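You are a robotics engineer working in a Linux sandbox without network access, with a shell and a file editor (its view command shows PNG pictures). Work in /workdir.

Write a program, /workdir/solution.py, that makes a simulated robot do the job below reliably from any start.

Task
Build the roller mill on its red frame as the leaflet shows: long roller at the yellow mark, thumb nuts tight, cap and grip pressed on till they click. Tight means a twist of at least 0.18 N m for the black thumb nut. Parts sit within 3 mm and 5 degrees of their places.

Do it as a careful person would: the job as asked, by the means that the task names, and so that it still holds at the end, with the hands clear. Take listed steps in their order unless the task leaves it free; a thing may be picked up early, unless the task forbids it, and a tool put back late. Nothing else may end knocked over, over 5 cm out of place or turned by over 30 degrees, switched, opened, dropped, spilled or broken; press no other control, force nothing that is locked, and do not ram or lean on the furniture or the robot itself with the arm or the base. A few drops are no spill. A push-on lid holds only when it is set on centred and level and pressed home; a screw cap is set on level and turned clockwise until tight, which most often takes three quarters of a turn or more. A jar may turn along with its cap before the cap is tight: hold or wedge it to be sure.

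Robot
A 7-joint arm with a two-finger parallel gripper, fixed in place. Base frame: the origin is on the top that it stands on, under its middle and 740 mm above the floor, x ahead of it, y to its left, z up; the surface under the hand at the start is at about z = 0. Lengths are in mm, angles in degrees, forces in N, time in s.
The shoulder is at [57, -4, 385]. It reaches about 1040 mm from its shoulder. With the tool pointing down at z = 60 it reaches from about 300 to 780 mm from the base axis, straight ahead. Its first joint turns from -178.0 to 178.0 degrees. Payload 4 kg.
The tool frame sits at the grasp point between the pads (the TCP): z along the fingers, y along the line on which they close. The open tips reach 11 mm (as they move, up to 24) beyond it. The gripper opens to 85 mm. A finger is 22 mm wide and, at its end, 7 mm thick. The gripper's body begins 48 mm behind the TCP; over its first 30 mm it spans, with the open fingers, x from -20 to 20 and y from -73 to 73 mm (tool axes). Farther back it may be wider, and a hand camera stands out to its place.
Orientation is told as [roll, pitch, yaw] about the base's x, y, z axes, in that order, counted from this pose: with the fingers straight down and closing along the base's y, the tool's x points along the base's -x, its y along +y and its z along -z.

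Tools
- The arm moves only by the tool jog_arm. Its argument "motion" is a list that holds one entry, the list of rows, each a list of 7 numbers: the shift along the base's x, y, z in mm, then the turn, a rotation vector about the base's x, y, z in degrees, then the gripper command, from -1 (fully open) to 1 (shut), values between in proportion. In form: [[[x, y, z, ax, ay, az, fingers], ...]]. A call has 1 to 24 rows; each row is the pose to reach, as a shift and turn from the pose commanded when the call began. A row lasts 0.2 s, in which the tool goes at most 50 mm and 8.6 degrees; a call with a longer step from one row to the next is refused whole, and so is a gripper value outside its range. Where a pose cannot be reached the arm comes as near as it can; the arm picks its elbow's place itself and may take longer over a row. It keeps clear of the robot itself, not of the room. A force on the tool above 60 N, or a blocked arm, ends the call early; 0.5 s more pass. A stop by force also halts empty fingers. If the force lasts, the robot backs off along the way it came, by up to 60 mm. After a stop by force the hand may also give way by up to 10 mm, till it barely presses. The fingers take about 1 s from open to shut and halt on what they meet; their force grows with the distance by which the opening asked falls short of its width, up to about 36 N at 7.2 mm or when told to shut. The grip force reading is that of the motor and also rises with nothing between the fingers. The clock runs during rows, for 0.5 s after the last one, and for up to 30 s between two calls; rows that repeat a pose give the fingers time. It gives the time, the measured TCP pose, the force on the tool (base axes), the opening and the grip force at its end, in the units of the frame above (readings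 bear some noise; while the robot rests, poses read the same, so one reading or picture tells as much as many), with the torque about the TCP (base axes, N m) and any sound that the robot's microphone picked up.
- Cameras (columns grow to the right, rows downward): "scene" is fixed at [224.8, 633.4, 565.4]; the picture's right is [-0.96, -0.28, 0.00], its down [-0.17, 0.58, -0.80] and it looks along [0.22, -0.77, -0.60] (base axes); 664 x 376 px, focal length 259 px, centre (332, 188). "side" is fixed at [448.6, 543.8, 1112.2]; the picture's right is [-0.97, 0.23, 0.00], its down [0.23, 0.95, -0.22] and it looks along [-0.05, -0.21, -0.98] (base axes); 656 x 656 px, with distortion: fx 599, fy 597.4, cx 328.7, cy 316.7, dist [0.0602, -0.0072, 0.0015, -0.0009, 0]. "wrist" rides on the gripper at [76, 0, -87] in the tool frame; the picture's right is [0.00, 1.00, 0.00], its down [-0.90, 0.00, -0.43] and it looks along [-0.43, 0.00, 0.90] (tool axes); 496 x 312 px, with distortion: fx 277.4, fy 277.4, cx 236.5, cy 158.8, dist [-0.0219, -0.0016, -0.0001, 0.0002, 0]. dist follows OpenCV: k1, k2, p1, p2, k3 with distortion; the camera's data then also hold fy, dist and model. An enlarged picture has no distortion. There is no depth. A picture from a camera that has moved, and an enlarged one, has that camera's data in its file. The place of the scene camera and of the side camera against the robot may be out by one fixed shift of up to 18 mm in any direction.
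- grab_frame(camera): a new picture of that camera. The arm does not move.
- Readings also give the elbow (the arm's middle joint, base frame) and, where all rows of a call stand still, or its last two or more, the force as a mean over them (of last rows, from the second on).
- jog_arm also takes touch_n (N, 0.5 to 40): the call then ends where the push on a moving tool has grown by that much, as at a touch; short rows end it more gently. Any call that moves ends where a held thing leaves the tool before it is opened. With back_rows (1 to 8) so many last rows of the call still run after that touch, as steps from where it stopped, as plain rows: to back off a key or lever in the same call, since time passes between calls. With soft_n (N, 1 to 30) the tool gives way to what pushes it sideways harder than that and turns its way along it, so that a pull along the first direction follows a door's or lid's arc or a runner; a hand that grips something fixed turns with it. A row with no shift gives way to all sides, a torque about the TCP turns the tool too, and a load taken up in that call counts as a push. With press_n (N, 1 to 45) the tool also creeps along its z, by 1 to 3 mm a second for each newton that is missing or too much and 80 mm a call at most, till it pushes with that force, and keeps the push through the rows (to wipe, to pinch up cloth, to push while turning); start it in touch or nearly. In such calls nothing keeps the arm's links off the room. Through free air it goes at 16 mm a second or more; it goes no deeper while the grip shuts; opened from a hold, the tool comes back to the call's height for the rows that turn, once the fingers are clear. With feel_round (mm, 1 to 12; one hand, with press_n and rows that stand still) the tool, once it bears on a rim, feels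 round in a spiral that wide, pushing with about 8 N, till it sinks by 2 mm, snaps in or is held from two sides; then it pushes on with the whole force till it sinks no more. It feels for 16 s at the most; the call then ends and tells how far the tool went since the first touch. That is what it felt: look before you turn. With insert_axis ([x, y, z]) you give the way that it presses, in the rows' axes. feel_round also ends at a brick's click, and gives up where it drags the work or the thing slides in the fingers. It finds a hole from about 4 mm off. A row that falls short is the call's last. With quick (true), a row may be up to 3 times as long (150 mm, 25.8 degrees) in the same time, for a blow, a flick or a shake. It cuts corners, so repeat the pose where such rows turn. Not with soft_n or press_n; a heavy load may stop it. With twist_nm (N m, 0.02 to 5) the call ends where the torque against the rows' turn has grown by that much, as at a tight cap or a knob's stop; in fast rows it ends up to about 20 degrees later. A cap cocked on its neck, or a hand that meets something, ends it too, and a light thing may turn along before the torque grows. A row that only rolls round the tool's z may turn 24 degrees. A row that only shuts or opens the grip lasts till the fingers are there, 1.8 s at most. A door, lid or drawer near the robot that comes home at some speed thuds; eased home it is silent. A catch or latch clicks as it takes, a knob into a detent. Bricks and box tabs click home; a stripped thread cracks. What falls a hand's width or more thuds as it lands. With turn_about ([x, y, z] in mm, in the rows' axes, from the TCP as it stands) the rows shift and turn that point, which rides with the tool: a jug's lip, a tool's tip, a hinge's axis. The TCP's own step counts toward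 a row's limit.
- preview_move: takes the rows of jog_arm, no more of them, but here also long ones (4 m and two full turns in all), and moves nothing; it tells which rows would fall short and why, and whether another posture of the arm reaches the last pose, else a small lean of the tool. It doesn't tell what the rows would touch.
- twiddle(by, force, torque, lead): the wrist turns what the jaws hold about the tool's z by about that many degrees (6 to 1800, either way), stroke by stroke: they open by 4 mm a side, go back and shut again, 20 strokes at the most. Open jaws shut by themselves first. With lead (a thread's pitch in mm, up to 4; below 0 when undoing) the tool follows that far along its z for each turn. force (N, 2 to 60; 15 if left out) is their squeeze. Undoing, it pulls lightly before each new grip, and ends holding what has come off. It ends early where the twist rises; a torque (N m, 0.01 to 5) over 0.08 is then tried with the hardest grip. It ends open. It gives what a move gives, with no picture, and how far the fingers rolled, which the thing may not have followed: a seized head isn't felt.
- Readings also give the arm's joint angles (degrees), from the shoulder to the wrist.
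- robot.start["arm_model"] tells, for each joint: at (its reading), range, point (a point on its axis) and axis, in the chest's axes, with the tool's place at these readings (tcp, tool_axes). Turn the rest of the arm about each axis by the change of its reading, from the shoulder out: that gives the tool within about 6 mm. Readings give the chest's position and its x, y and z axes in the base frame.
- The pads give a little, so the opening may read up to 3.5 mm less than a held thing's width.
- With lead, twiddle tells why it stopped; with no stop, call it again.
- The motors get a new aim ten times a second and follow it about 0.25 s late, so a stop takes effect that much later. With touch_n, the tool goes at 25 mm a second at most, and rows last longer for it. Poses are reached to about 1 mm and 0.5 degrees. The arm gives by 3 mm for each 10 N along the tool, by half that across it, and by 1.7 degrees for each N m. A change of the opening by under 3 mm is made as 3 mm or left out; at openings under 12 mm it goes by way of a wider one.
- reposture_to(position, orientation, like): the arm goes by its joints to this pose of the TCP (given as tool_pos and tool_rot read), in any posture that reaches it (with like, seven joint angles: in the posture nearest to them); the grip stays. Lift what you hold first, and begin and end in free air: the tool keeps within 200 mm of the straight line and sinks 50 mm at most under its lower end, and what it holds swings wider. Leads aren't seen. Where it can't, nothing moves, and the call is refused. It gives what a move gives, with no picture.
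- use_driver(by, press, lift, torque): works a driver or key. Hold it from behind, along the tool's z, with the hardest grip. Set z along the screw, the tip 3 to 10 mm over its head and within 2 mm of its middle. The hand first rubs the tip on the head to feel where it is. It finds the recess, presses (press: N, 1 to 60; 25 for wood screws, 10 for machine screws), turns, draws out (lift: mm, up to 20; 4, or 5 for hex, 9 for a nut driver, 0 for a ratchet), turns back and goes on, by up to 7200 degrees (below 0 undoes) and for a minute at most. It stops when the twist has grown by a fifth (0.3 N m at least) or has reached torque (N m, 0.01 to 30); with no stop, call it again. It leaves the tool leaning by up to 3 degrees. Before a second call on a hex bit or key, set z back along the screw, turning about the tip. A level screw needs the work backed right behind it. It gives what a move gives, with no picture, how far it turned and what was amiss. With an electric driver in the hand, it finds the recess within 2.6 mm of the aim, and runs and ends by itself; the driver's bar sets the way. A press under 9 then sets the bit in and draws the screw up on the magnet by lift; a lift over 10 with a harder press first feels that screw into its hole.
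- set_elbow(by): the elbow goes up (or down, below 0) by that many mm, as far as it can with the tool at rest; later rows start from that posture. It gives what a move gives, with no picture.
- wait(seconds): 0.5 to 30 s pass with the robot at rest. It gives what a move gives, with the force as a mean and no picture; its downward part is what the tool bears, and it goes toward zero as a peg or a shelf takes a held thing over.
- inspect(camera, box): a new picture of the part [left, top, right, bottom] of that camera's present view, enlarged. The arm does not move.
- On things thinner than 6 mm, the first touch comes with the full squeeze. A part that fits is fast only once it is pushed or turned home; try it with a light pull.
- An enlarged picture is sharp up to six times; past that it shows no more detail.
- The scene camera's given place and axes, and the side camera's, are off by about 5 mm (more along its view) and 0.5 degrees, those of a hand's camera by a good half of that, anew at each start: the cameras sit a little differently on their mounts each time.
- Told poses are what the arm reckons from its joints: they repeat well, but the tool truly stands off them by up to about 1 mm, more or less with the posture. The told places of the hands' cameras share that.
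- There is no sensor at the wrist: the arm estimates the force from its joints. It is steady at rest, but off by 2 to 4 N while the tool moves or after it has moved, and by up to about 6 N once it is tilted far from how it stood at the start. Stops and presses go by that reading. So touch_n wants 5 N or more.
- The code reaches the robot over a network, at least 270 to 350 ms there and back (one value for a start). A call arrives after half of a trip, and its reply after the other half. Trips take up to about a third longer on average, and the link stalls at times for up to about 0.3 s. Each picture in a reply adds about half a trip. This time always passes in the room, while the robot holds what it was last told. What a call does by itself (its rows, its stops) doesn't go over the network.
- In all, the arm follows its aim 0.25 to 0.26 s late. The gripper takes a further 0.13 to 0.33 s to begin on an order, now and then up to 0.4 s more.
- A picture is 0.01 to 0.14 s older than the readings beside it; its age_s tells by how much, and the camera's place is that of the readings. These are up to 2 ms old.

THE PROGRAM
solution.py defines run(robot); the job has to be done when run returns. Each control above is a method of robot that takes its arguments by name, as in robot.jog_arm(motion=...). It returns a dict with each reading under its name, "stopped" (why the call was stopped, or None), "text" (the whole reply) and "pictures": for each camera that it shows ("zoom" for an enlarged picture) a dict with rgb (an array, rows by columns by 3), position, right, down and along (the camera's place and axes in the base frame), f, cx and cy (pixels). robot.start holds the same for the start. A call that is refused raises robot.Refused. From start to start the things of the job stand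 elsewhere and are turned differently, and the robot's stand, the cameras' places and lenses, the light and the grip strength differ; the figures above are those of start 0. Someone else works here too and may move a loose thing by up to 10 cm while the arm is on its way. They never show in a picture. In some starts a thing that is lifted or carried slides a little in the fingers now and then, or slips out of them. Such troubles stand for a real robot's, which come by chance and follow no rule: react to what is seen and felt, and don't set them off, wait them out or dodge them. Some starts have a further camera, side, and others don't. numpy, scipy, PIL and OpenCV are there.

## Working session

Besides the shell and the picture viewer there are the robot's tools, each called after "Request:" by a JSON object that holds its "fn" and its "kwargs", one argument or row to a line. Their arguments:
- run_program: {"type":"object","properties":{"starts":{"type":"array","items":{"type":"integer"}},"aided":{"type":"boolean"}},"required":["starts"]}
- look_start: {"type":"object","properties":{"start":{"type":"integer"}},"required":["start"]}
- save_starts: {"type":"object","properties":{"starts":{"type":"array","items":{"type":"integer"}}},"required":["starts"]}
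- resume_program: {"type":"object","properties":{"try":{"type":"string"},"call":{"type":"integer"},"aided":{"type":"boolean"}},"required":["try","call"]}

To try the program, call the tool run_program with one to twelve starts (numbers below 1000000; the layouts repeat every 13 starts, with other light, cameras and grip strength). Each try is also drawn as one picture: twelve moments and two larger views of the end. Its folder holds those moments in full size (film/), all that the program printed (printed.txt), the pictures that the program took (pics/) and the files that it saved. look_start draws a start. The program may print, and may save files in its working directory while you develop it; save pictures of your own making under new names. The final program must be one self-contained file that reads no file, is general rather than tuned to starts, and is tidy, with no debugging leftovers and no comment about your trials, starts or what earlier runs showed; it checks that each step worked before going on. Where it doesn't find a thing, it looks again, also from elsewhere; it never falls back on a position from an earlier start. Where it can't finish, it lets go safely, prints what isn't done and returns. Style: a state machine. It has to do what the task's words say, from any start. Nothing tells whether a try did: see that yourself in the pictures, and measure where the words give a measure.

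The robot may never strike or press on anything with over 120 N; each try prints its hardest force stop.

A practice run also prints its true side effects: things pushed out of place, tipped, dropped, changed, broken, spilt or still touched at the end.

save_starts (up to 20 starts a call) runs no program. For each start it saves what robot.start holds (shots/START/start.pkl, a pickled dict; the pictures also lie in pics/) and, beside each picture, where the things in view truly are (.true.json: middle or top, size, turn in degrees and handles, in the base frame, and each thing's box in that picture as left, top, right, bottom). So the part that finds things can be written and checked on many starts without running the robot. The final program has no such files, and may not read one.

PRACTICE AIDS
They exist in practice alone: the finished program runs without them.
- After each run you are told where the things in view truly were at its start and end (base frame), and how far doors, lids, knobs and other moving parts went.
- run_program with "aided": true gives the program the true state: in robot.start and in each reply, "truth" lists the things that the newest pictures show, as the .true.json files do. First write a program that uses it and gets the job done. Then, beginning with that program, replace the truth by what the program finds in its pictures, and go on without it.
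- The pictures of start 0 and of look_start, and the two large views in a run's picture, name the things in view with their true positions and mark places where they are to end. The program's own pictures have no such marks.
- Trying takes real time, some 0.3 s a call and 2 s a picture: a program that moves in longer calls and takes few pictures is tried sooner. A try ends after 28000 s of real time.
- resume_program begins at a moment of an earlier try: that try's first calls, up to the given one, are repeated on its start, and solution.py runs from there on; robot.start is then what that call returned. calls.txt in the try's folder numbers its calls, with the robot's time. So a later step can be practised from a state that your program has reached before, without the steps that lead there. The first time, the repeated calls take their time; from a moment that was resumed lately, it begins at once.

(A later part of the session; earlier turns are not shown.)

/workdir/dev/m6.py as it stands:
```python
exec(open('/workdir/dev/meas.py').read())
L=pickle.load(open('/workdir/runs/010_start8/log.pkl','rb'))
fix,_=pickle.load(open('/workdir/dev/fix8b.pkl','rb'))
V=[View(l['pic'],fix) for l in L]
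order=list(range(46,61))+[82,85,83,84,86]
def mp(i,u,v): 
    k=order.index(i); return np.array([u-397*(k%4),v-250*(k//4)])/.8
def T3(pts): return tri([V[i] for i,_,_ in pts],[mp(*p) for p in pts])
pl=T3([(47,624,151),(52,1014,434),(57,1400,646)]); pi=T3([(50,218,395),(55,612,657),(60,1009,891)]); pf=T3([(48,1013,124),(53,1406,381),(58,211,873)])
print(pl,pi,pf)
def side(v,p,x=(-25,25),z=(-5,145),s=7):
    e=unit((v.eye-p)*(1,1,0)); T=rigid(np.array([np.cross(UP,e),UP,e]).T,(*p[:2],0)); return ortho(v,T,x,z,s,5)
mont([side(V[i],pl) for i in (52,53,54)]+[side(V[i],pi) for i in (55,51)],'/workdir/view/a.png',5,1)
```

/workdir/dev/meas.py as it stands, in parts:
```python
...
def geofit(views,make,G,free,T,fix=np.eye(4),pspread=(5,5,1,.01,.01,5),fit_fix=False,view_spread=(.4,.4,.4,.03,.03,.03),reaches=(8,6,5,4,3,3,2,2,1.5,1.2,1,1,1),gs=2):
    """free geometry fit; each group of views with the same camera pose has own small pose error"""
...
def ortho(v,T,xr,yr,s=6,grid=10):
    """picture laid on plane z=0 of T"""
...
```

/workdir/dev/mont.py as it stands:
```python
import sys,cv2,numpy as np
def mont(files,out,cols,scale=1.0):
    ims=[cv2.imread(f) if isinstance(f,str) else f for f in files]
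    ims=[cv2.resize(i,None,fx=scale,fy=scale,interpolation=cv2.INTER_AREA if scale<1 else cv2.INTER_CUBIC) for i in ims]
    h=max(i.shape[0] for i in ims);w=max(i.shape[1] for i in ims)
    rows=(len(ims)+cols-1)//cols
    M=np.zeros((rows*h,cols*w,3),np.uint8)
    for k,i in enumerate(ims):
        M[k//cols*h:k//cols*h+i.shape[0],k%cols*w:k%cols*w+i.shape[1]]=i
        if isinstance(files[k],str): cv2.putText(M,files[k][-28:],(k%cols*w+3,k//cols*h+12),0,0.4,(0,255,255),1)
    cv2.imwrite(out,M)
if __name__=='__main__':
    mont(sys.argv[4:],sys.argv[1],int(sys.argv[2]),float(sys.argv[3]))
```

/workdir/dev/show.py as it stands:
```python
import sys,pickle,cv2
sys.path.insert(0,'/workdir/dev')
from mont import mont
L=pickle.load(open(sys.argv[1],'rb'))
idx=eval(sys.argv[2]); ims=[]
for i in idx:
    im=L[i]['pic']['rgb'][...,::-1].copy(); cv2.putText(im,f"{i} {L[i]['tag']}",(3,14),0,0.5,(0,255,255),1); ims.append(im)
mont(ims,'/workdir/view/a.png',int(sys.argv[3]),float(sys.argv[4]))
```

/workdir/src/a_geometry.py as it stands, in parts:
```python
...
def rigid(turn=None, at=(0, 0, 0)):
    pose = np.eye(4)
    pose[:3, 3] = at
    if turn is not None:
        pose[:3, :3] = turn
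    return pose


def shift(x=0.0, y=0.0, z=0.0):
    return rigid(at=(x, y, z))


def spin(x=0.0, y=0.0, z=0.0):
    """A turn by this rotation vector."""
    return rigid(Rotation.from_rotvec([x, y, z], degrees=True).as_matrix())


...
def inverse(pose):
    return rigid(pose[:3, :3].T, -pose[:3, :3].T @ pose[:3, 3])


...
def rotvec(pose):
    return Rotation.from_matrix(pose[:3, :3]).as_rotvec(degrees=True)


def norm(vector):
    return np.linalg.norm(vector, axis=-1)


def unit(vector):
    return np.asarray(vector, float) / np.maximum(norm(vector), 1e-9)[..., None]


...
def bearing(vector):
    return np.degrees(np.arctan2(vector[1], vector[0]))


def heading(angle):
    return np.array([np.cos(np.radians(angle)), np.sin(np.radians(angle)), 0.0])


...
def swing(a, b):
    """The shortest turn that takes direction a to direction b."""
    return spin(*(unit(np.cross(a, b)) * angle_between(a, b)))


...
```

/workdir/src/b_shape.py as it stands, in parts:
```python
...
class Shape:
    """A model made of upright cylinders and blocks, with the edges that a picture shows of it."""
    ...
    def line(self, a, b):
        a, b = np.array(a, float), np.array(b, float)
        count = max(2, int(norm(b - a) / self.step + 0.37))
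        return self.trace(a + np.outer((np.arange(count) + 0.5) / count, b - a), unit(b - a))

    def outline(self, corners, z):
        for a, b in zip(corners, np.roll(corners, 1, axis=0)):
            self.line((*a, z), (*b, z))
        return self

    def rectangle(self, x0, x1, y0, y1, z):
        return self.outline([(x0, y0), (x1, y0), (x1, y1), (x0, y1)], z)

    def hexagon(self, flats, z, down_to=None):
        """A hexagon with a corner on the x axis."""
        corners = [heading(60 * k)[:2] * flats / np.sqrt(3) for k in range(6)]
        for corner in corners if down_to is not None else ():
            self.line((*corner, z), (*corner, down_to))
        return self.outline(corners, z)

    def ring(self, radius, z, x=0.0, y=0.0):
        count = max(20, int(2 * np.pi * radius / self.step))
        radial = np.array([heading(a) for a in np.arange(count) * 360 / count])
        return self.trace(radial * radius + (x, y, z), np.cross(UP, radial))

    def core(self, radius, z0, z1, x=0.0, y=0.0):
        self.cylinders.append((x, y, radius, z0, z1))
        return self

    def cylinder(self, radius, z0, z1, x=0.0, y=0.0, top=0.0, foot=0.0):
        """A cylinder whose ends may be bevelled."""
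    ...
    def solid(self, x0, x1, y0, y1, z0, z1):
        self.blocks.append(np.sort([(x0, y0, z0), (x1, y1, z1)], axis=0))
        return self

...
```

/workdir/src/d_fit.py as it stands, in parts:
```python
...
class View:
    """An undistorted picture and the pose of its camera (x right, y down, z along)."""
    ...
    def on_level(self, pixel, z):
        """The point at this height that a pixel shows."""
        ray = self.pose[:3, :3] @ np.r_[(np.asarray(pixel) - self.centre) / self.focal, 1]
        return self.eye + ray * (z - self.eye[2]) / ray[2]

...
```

View /workdir/view/a.png

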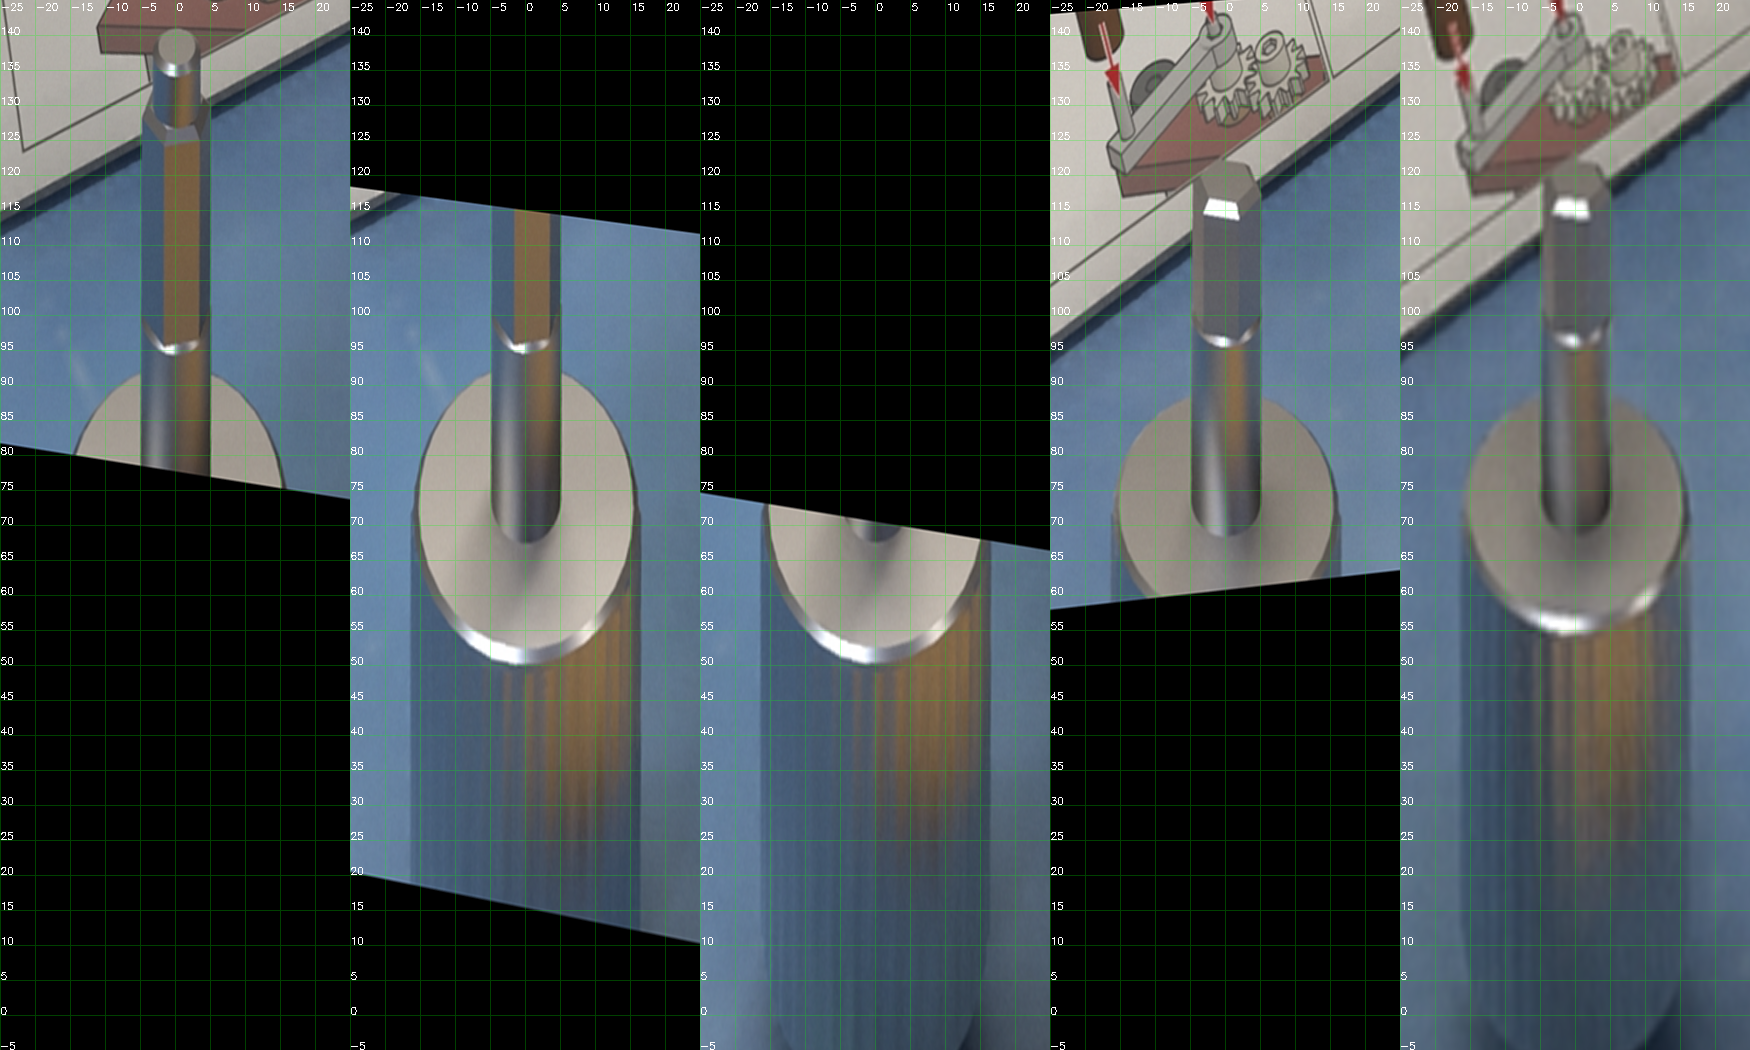

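```bash
cd /workdir; export OMP_NUM_THREADS=1 OPENBLAS_NUM_THREADS=1; cat >> dev/m6.py <<'E'
out=[]
def run(idx,make,G,T,ps=None,show=None,**k):
    g,T,_,ims=geofit([V[i] for i in idx],make,G,list(G),T,fix=fix,pspread=ps or (3,3,.01,.01,.01,k.get('yaw',.01)),reaches=k.get('reaches',(4,3,3,2,2,1.5,1.2,1,1,1))); out.extend([ims[i] for i in show] if show else ims[:3]); return T
def idler(R,b0,b1,t,r,h0,h1,af,c):
    return Shape(.5).cylinder(R,b0,b1,top=t).cylinder(r,b1,h0).core(af/2-c,h0,h1).hexagon(af,h1-c,h0+1).hexagon(af-2*c,h1)
def longr(R,b0,b1,t,r,h0,h1,af,tr,H,c):
    return Shape(.5).cylinder(R,b0,b1,top=t).cylinder(r,b1,h0).core(af/2-.2,h0,h1-.1).hexagon(af,h1,h0+1).cylinder(tr,h1+1,H,top=c)
run([46,50,51,55,56,60],idler,dict(R=16.2,b0=14,b1=73.5,t=1,r=5,h0=100,h1=119,af=8.4,c=1),shift(*pi[:2])@spin(z=94+30),yaw=3,show=[1,3,5])
run([47,48,49,52,53,54,57,58,59],longr,dict(R=16.2,b0=14,b1=73.5,t=1,r=5,h0=100,h1=128.5,af=8.4,tr=3.4,H=138,c=.7),shift(*pl[:2])@spin(z=-173+30),yaw=3,show=[3,5,7])
def nut(R,h,t,b,f): return Shape(.5).cylinder(R,f,h,top=t).ring(b,h)
run([36,37,38],nut,dict(R=14.3,h=16,t=.6,b=4.9,f=5),shift(155.7,397.9),show=[1,2],reaches=(2,2,1.5,1,1,1))
def crank(R,h,af,w,t,e,p,pr,H,c):
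    return Shape(.5).cylinder(R,0,h).outline([heading(30+60*k)[:2]*af/3**.5 for k in range(6)],h).line((10,w,t),(e,w,t)).line((10,-w,t),(e,-w,t)).line((e,w,t),(e,-w,t)).cylinder(pr,t,H,p,top=c)
run([42,43,44,45],crank,dict(R=10.5,h=10,af=9,w=6.5,t=9,e=75.5,p=66.3,pr=4,H=36,c=.8),shift(265,117.3)@spin(z=-64),yaw=2,show=[2])
a=V[83].on_level(mp(83,488,1152),12); b=V[83].on_level(mp(83,724,1090),12); print(a,b)
def plate(x,y,h,hx,hr,px,pr): 
    s=Shape(1).solid(-x,x,-y,y,0,h).rectangle(-x,x,-y,y,h)
    for k in (-1,1): s.ring(hr,h,k*hx).ring(pr,h,k*px)
    return s
run([83,84,86,87],plate,dict(x=83,y=28,h=12,hx=17,hr=8.5,px=66,pr=5),shift(*(a+b)[:2]/2)@spin(z=bearing(b-a)),yaw=2,show=[1,2])
a=V[82].on_level(mp(82,1354,884),10); b=V[82].on_level(mp(82,1506,863),10); print(a,b,norm(a-b))
def grip(R,H,t,f,b,d): return Shape(.5).cylinder(R,0,H,top=t,foot=f).ring(b,0).ring(R,d)
run([82,85,83],grip,dict(R=10,H=34,t=2,f=.7,b=4.5,d=25),shift(*a)@swing(UP,unit(b-a)),ps=(3,3,3,2,2,.01),show=[0,1],reaches=(8,6,5,4,3,3,2,2,1.5,1,1))
mont([o[:,100:-100] for o in out],'/workdir/view/a.png',4,.5)
E
time python3 dev/m6.py
```

```text
[619.38  93.06 138.38] [553.96  87.82 117.83] [619.66  93.34  73.7 ]
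match [0.64 0.68 0.65 0.72 0.55 0.71]
R=16.12(0.04) b0=15.08(0.74) b1=74.10(0.60) t=0.85(0.03) r=5.00(0.02) h0=100.47(0.56) h1=119.31(0.52) af=8.69(0.04) c=1.02(0.04)
pose [554.1   88.17   0.  ] [ -0.01   0.   124.64] fix [ 0. -0. -0.  0. -0. -0.]
match [0.75 0.72 0.73 0.75 0.78 0.7  0.57 0.55 0.57]
R=16.40(0.03) b0=15.52(0.70) b1=74.01(0.58) t=1.13(0.02) r=5.00(0.02) h0=100.27(0.54) h1=128.93(0.48) af=8.66(0.03) tr=3.41(0.02) H=138.18(0.47) c=0.76(0.04)
pose [619.18  93.14   0.  ] [   0.01   -0.01 -142.62] fix [ 0. -0. -0. -0. -0. -0.]
match [0.73 0.6  0.68]
R=14.09(0.04) h=16.42(0.46) t=0.54(0.02) b=4.84(0.03) f=4.77(0.50)
pose [155.69 397.92   0.  ] [-0. -0. -0.] fix [-0.  0.  0. -0. -0. -0.]
match [0.76 0.79 0.82 0.84]
R=10.58(0.03) h=10.07(0.21) af=9.03(0.08) w=6.58(0.02) t=8.86(0.22) e=75.89(0.14) p=66.31(0.11) pr=3.98(0.03) H=35.99(0.26) c=0.75(0.06)
pose [265.04 117.31  -0.  ] [ -0.    -0.   -64.06] fix [ 0.  0.  0.  0. -0. -0.]
[-137.65  305.88   12.  ] [ -4.94 308.82  12.  ]
match [0.92 0.85 0.89 0.89]
x=83.19(0.32) y=28.14(0.11) h=12.17(1.23) hx=17.09(0.09) hr=8.56(0.05) px=66.24(0.28) pr=4.72(0.08)
pose [-71.24 307.46   0.  ] [0.   0.   1.09] fix [ 0.  0. -0. -0.  0.  0.]
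[-31.34 243.85  10.  ] [  8.83 240.32  10.  ] 40.31575133991526
match [0.41 0.43 0.42]
R=11.17(0.05) H=32.33(0.31) t=3.23(0.24) f=0.95(0.09) b=4.35(0.41) d=25.35(0.50)
pose [-30.65 243.45   9.04] [ 6.35 86.27  1.23] fix [-0.  0. -0. -0. -0.  0.]
real	0m7.345s
user	0m6.970s
sys	0m0.330s
```

View /workdir/view/a.png

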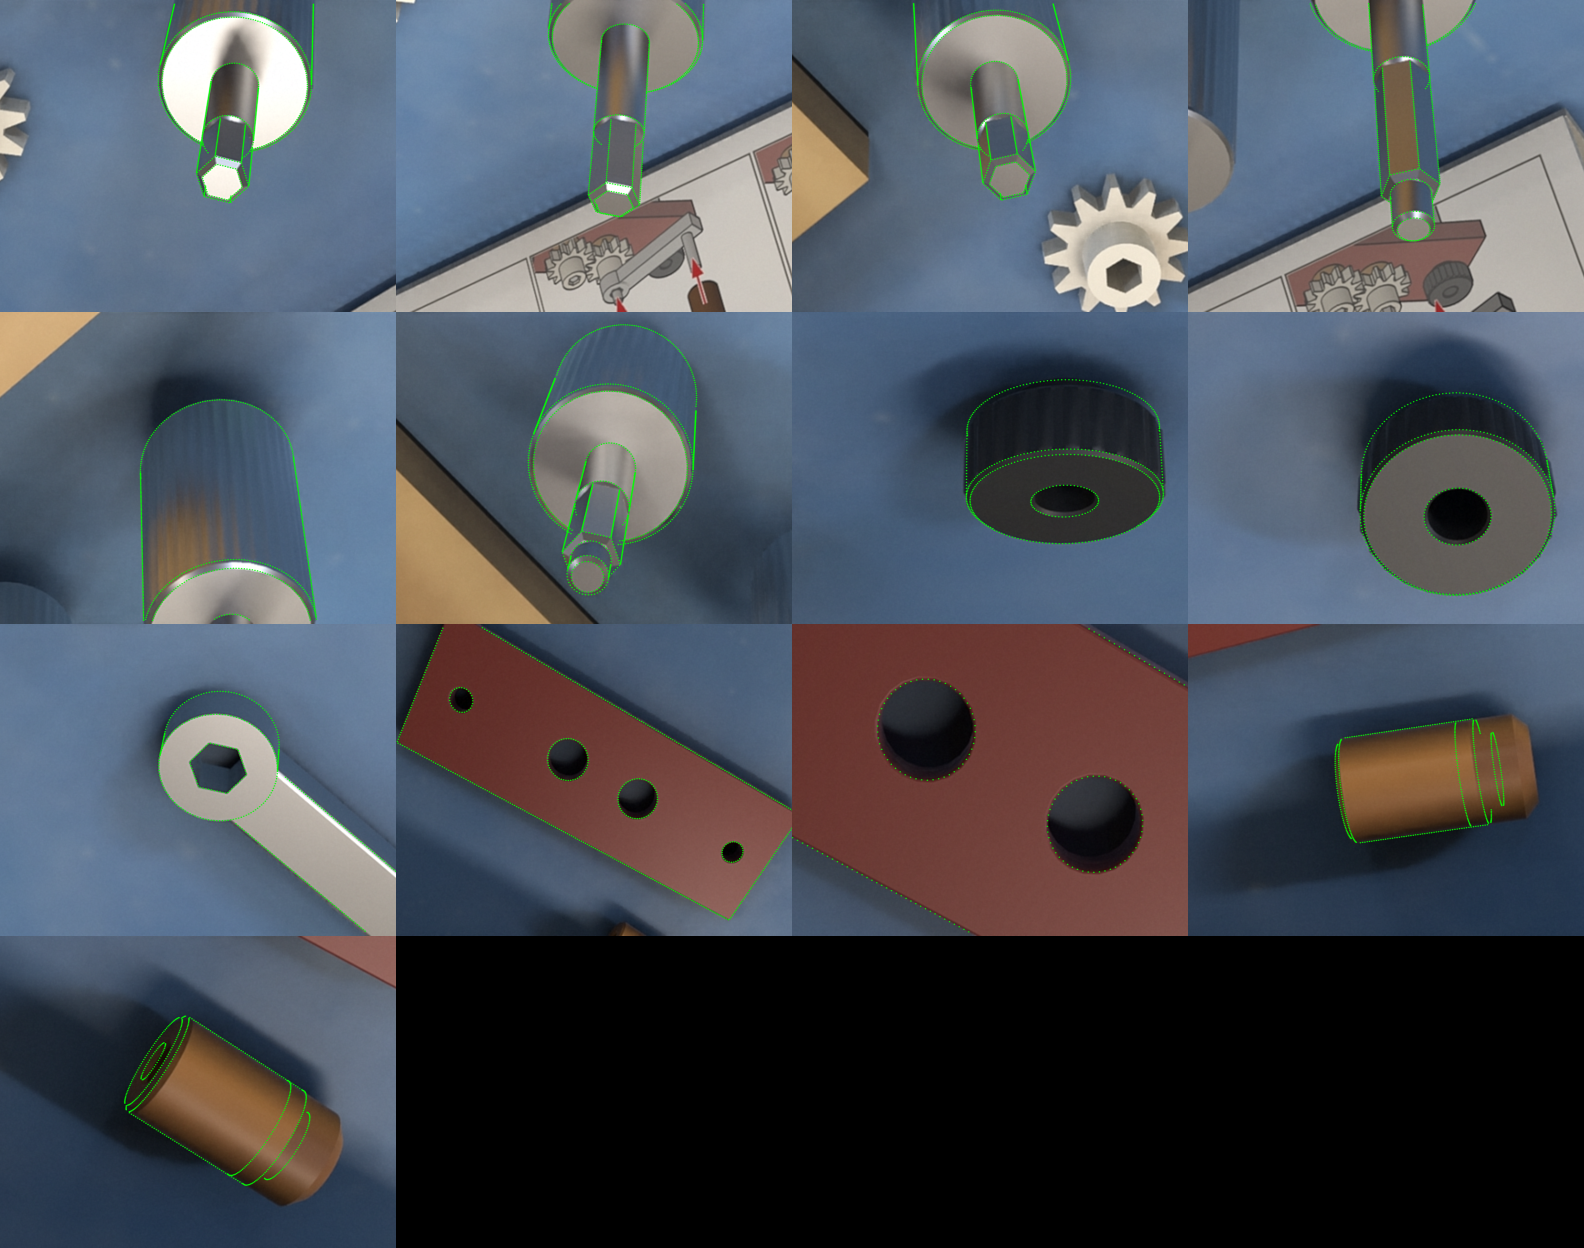

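```bash
cd /workdir; export OMP_NUM_THREADS=1 OPENBLAS_NUM_THREADS=1; cat > dev/m7.py <<'E'
exec(open('/workdir/dev/meas.py').read())
L=pickle.load(open('/workdir/runs/010_start8/log.pkl','rb'))
fix,_=pickle.load(open('/workdir/dev/fix8b.pkl','rb'))
V=[View(l['pic'],fix) for l in L]
a=np.array([-31.34,243.85,11]);b=np.array([8.83,240.32,11])
def grip(R,H,t,f,b,d): return Shape(.5).cylinder(R,0,H,top=t,foot=f).ring(b,0).ring(R,d)
g,T,_,ims=geofit([V[i] for i in (82,85,83)],grip,dict(R=11,H=40,t=2.5,f=.8,b=4.5,d=28),['R','H','t','f','b','d'],shift(*a)@swing(UP,unit(b-a)),fix=fix,pspread=(3,3,3,2,2,.01),reaches=(6,5,4,3,3,2,2,1.5,1,1))
T=shift(650,238)@spin(z=2)
mont([ortho(V[i],T@shift(z=28),(-125,125),(-110,110),3) for i in (61,68,75)]+[ims[1]],'/workdir/view/a.png',2,1)
E
time python3 dev/m7.py
```

```text
match [0.73 0.69 0.64]
R=11.08(0.05) H=40.19(0.17) t=3.06(0.07) f=1.01(0.05) b=5.29(0.20) d=28.14(0.13)
pose [-30.76 244.33  11.59] [ 7.53 89.59  0.34] fix [-0. -0.  0.  0. -0. -0.]
real	0m1.543s
user	0m1.088s
sys	0m0.399s
```

View /workdir/view/a.png

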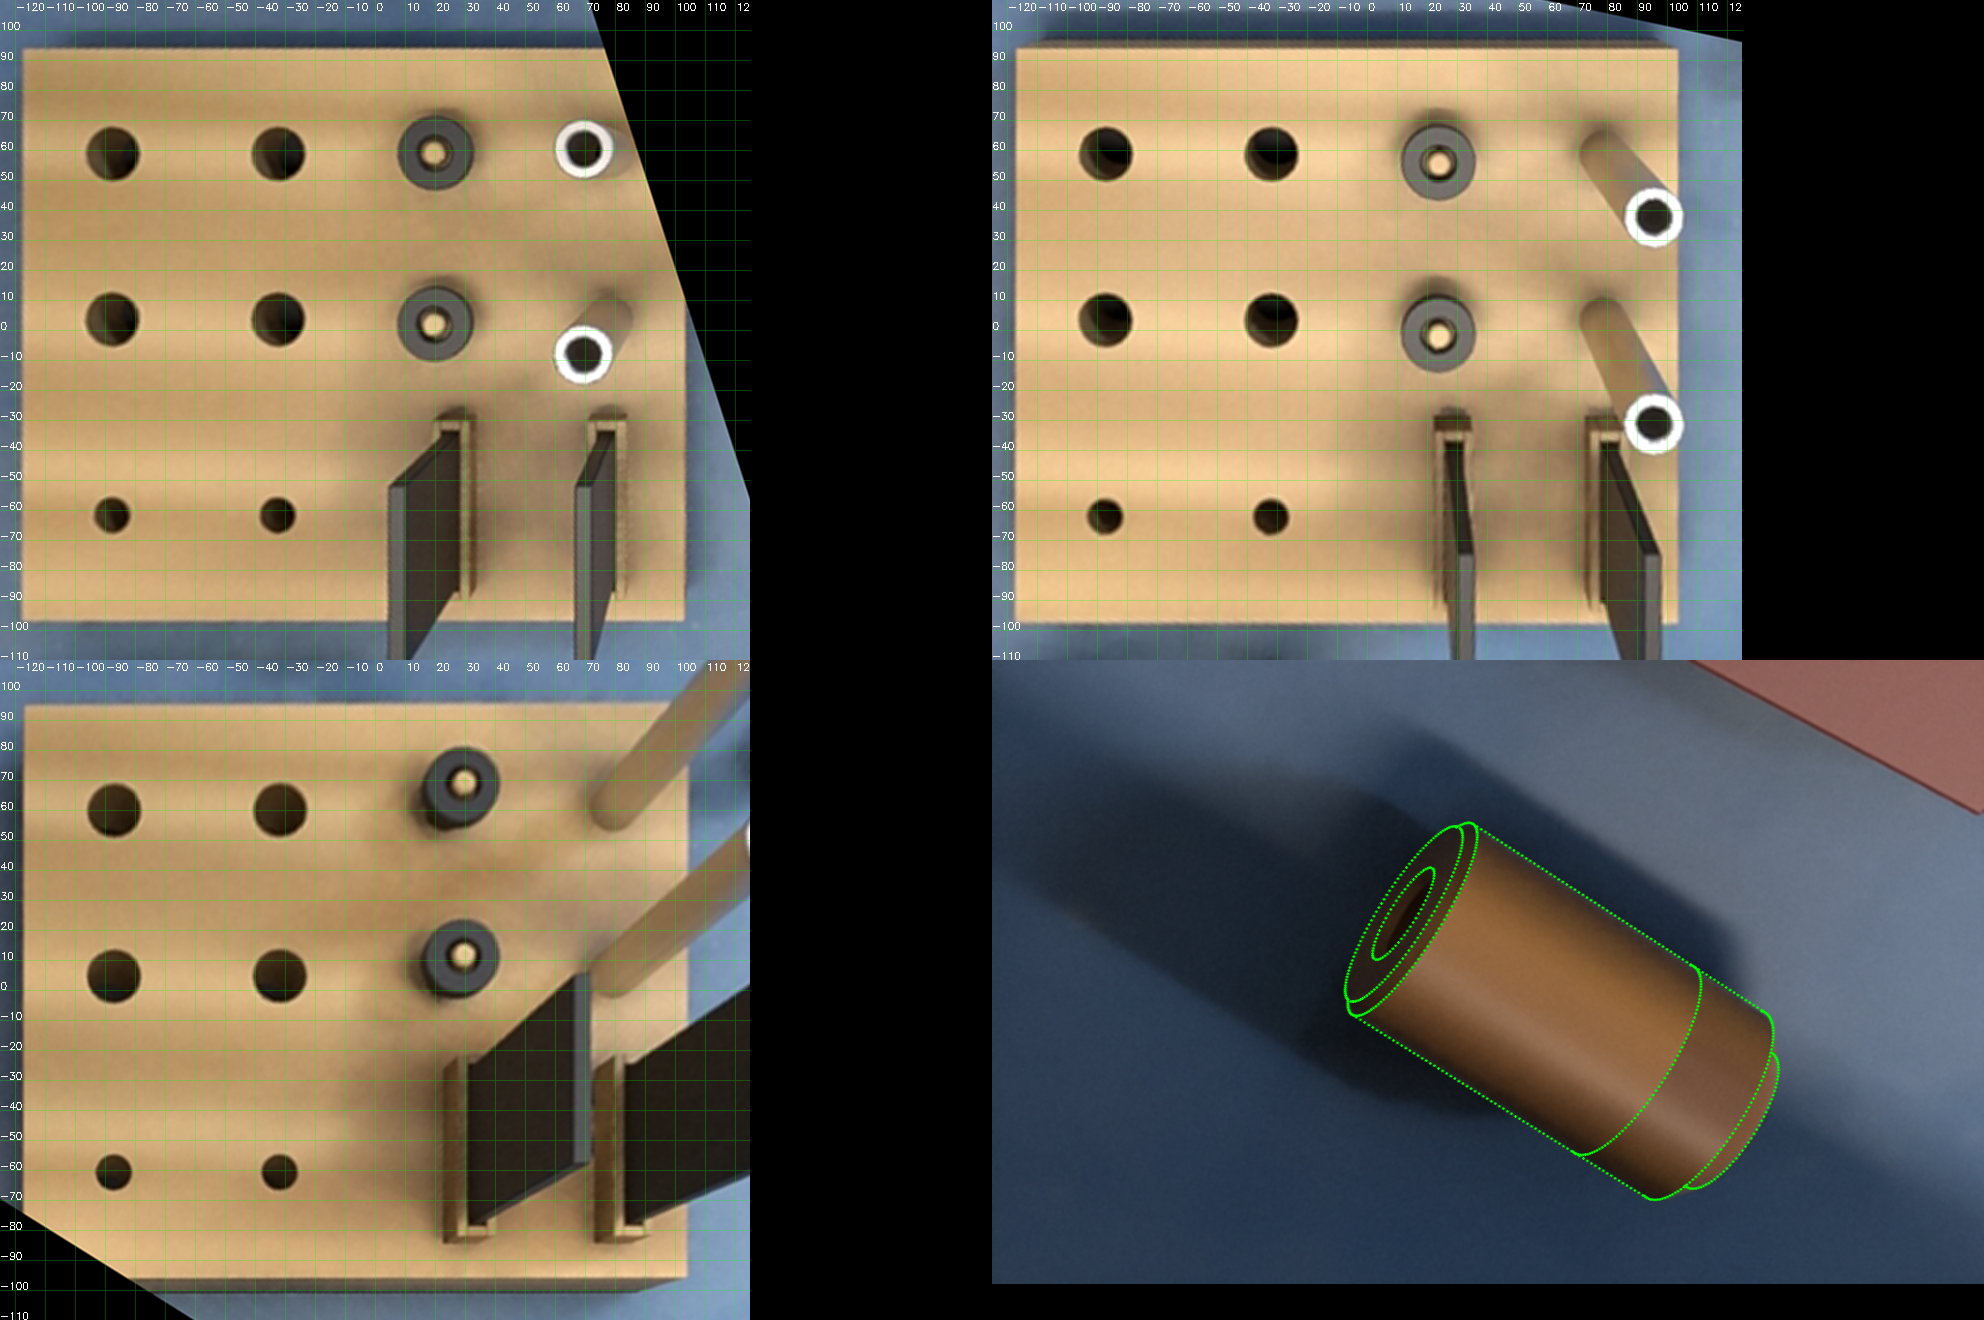

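```bash
cd /workdir; export OMP_NUM_THREADS=1 OPENBLAS_NUM_THREADS=1; cat > dev/m7.py <<'E'
exec(open('/workdir/dev/meas.py').read())
L=pickle.load(open('/workdir/runs/010_start8/log.pkl','rb'))
fix,_=pickle.load(open('/workdir/dev/fix8b.pkl','rb'))
V=[View(l['pic'],fix) for l in L]
T=shift(650,238)@spin(z=2)@shift(-7,-1)
def tray(x,y,h,x1,x2,y1,y2,y3,r,r2,wx,wz,wr,wi,pr,pz,tx,tz,tr,ti,p1,p2,py,pw,pt,ph):
    s=Shape(1).solid(-x,x,-y,y,0,h).rectangle(-x,x,-y,y,h)
    for a in (x1,x2): s.ring(r,h,a,y1).ring(r,h,a,y2).ring(r2,h,a,y3)
    for b in (y1,y2): s.core(wr,wz-5,wz,wx,b).ring(wr,wz,wx,b).ring(wi,wz,wx,b).ring(pr,pz,wx,b).core(tr,h,tz,tx,b).ring(tr,tz,tx,b).ring(ti,tz,tx,b)
    for a in (p1,p2): s.solid(a-pt,a+pt,py-pw,py+pw,h,ph).rectangle(a-pt,a+pt,py-pw,py+pw,ph)
    return s
G=dict(x=110,y=95,h=28,x1=-80,x2=-25,y1=60,y2=5,y3=-60,r=9,r2=6,wx=30,wz=41,wr=12,wi=5.7,pr=3.2,pz=47,tx=85,tz=102,tr=8,ti=4.7,p1=35,p2=85,py=-55,pw=25,pt=2.5,ph=101)
g,T,_,ims=geofit(V[61:82],tray,G,list(G),T,fix=fix,pspread=(3,3,.01,.01,.01,1),view_spread=(1,1,1,.1,.1,.1),reaches=(8,6,5,4,3,3,2,2,1.5,1,1))
mont([ims[i] for i in (1,2,3,4,8,9,15,17,18)],'/workdir/view/b.png',3,.6)
E
time python3 dev/m7.py; python3 dev/show.py runs/009_start8/log.pkl "range(9)" 3 1.1
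```

```text
match [0.9  0.77 0.79 0.94 0.88 0.98 0.96 0.9  0.82 0.79 0.96 0.95 0.98 0.92 0.87 0.82 0.78 0.87 0.94 0.96 0.95]
x=110.25(0.24) y=95.40(0.21) h=28.19(0.79) x1=-80.27(0.18) x2=-25.10(0.07) y1=60.19(0.14) y2=4.97(0.04) y3=-60.24(0.14) r=8.96(0.03) r2=6.01(0.03) wx=30.08(0.08) wz=41.56(0.76) wr=11.76(0.04) wi=6.13(0.04) pr=3.38(0.09) pz=43.69(0.78) tx=85.20(0.20) tz=102.00(0.66) tr=7.61(0.04) ti=4.51(0.05) p1=35.05(0.10) p2=85.10(0.20) py=-55.28(0.15) pw=24.72(0.09) pt=2.22(0.02) ph=101.88(0.65)
pose [643.02 236.91  -0.  ] [-0.   -0.    1.95] fix [-0.  0.  0.  0.  0.  0.]
viewerr  [[-0.09, 0.01, -0.49], [-0.3, 0.04, 0.47], [-0.56, 0.37, 0.14], [-0.54, 0.73, 0.12]]
real	0m12.705s
user	0m12.396s
sys	0m0.297s
```

View /workdir/view/b.png

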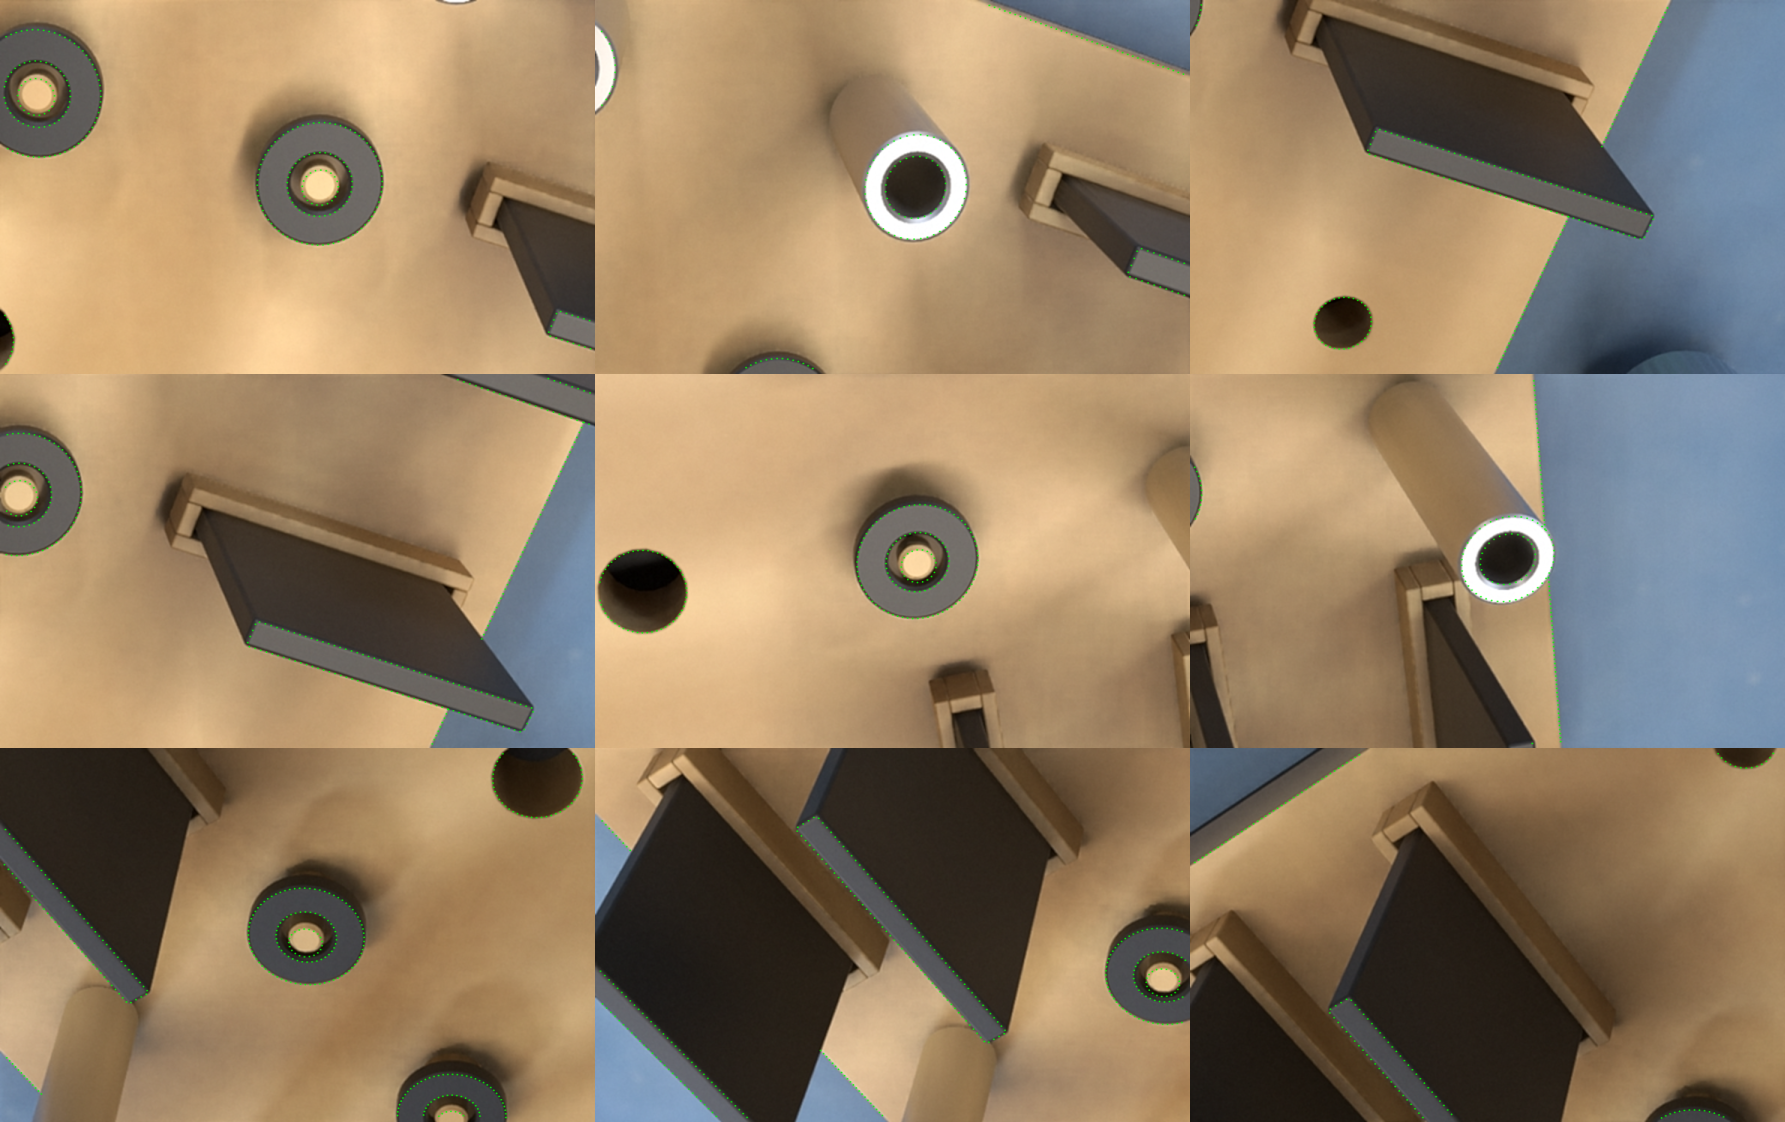

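View /workdir/view/a.png

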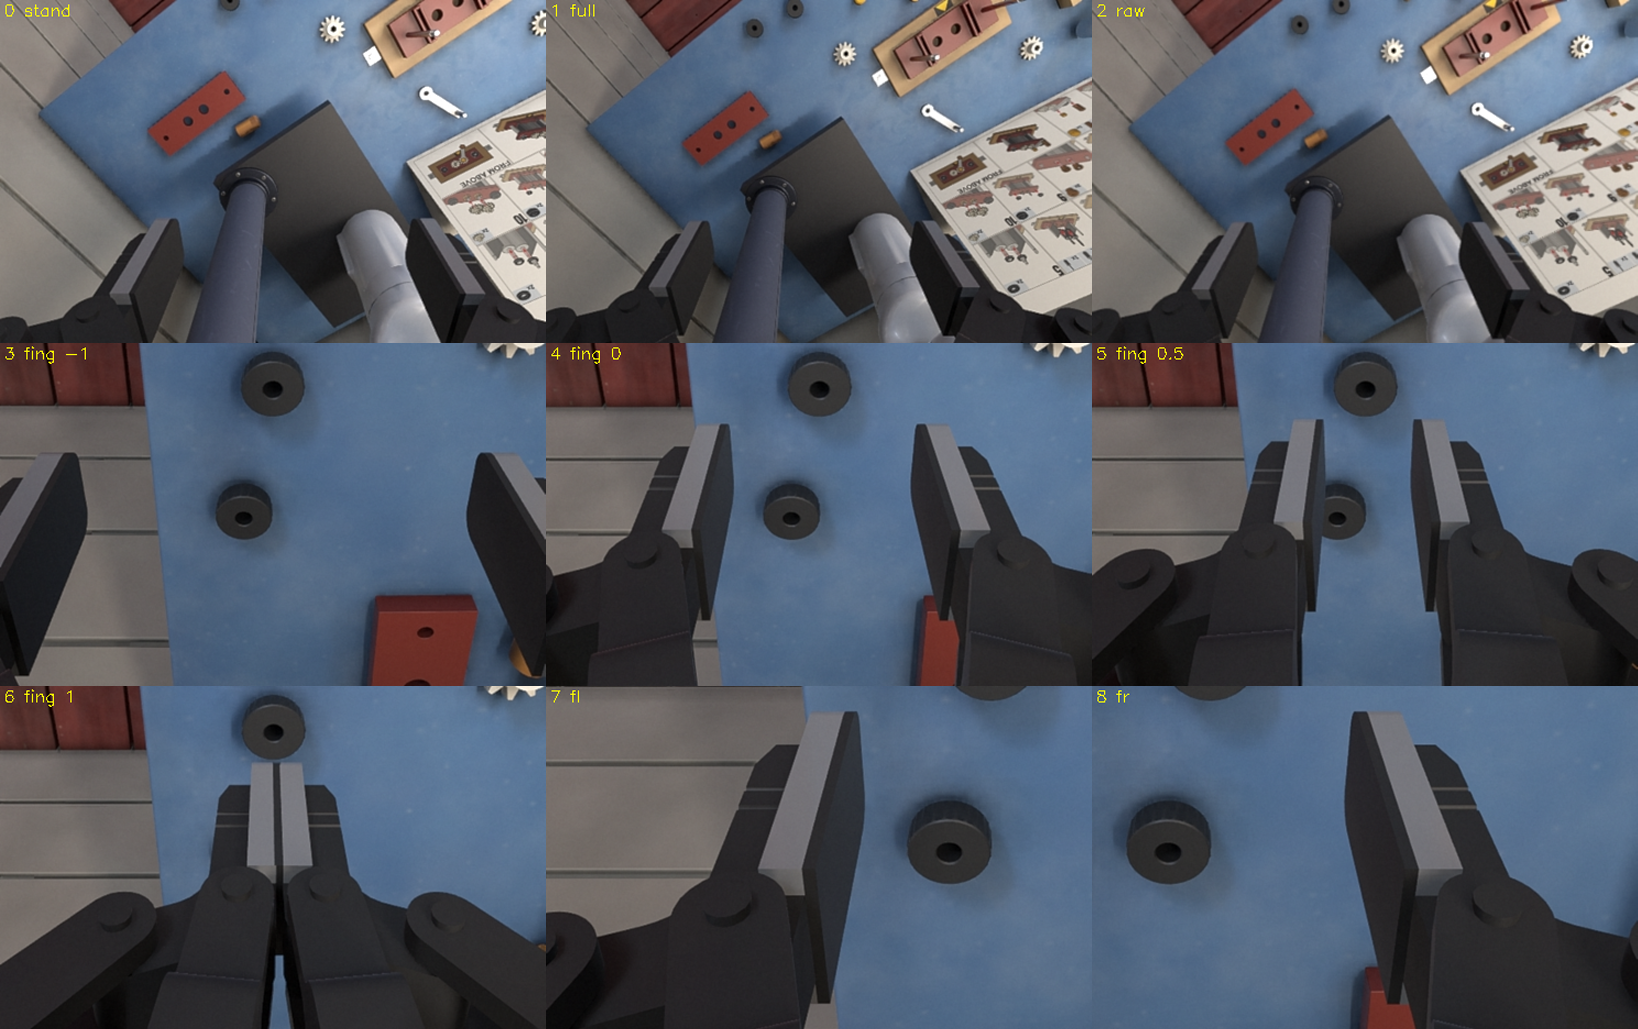

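```bash
cd /workdir; export OMP_NUM_THREADS=1 OPENBLAS_NUM_THREADS=1; cat > dev/m8.py <<'E'
exec(open('/workdir/dev/meas.py').read())
L=pickle.load(open('/workdir/runs/009_start8/log.pkl','rb'))
fix,_=pickle.load(open('/workdir/dev/fix8b.pkl','rb'))
print(fix[:3,3],rotvec(fix))
V=[View(l['pic'],fix) for l in L]
ims=[]
for i in (3,4,5,6,7,8):
    tool=rigid(L[i]['pose'][1],L[i]['pose'][0]); print(L[i]['gap'],(inverse(tool)@V[i].told).round(3)[:3].tolist() if i<5 else '')
    T=tool@rigid(np.array([[0,1,0],[0,0,1],[1,0,0.]]).T,(11,0,0))
    g=L[i]['gap']/2; xr=(-g-18,-g+14) if i!=8 else (g-14,g+18)
    ims.append(ortho(V[i],T,xr,(-32,30),9,5))
mont(ims,'/workdir/view/a.png',6,1)
E
python3 dev/m8.py
```

```text
[-2.25 -1.53 -5.97] [-0.52 -0.16 -0.02]
85.0 [[0.0, -0.903, -0.429, 76.697], [1.0, 0.0, 0.001, 0.802], [-0.001, -0.429, 0.903, -86.6]]
42.9 [[0.001, -0.903, -0.429, 76.701], [1.0, 0.001, 0.001, 0.666], [-0.0, -0.429, 0.903, -86.8]]
20.7 
0.0 
42.5 
42.5 
```

View /workdir/view/a.png

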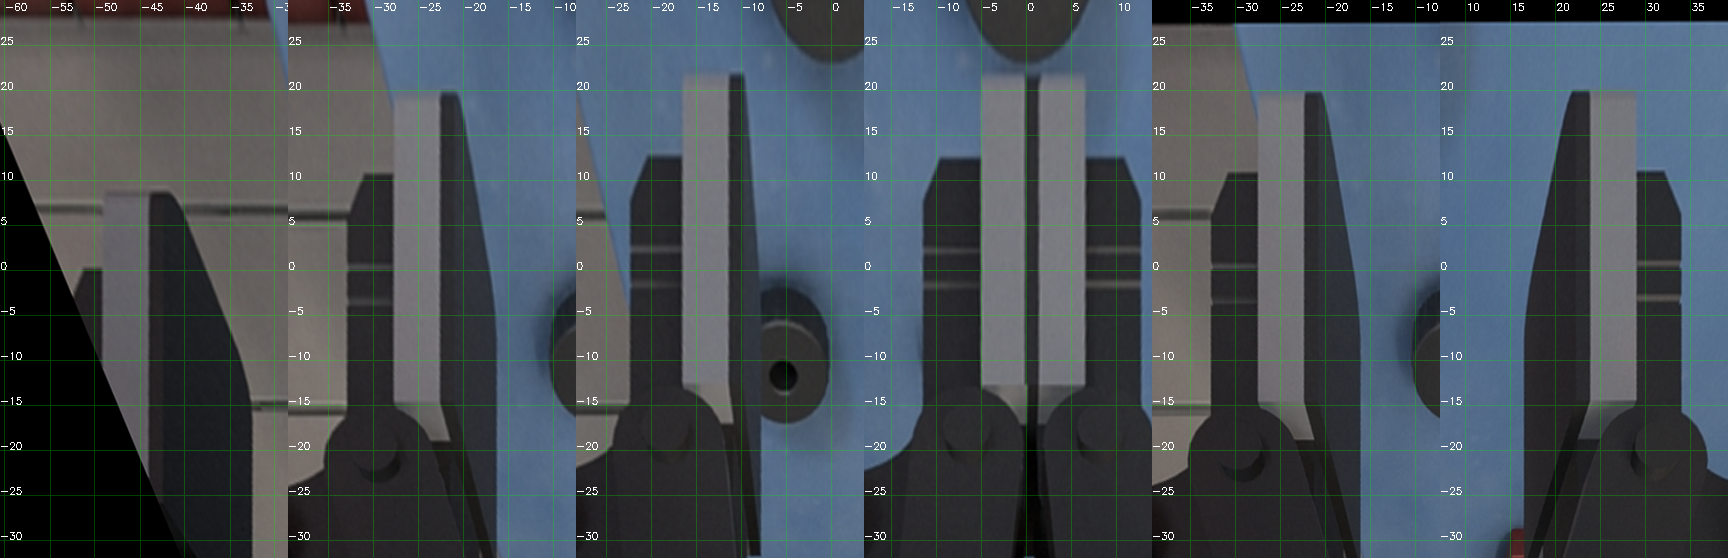

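```bash
cd /workdir; export OMP_NUM_THREADS=1 OPENBLAS_NUM_THREADS=1; python3 dev/mont.py view/a.png 2 1.3 shots/8/pics/000_scene.png shots/2/pics/000_scene.png shots/4/pics/000_scene.png shots/6/pics/000_scene.png; python3 - <<'E'
import pickle
L=pickle.load(open('/workdir/runs/006_start8/log.pkl','rb'))
print([(i,l['tag'],l['cam']) for i,l in enumerate(L)])
E
ls shots/*/pics/*side.png
```

```text
[(0, '0 -1', 'side'), (1, '0 -1 z', 'side'), (2, '0 0', 'side'), (3, '0 0 z', 'side'), (4, '0 1', 'side'), (5, '0 1 z', 'side'), (6, '90 1', 'side'), (7, '90 1 z', 'side'), (8, '90 -1', 'side'), (9, '90 -1 z', 'side'), (10, '180 -1', 'side'), (11, '45 -1', 'side'), (12, 'look 45 0', 'wrist'), (13, 'look 45 40', 'wrist'), (14, 'look 100 40', 'wrist'), (15, 'look 160 0', 'wrist'), (16, 'look 200 0', 'wrist'), (17, 'look 200 30', 'wrist'), (18, 'look 200 70', 'wrist')]
shots/0/pics/000_side.png
shots/1/pics/000_side.png
shots/10/pics/000_side.png
shots/1000/pics/000_side.png
shots/1001/pics/000_side.png
shots/1002/pics/000_side.png
shots/1003/pics/000_side.png
shots/11/pics/000_side.png
shots/12/pics/000_side.png
shots/13/pics/000_side.png
shots/14/pics/000_side.png
shots/15/pics/000_side.png
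shots/16/pics/000_side.png
shots/19/pics/000_side.png
shots/2/pics/000_side.png
shots/20/pics/000_side.png
shots/22/pics/000_side.png
shots/23/pics/000_side.png
shots/3/pics/000_side.png
shots/4/pics/000_side.png
shots/5/pics/000_side.png
shots/6/pics/000_side.png
shots/7/pics/000_side.png
shots/8/pics/000_side.png
shots/9/pics/000_side.png
```

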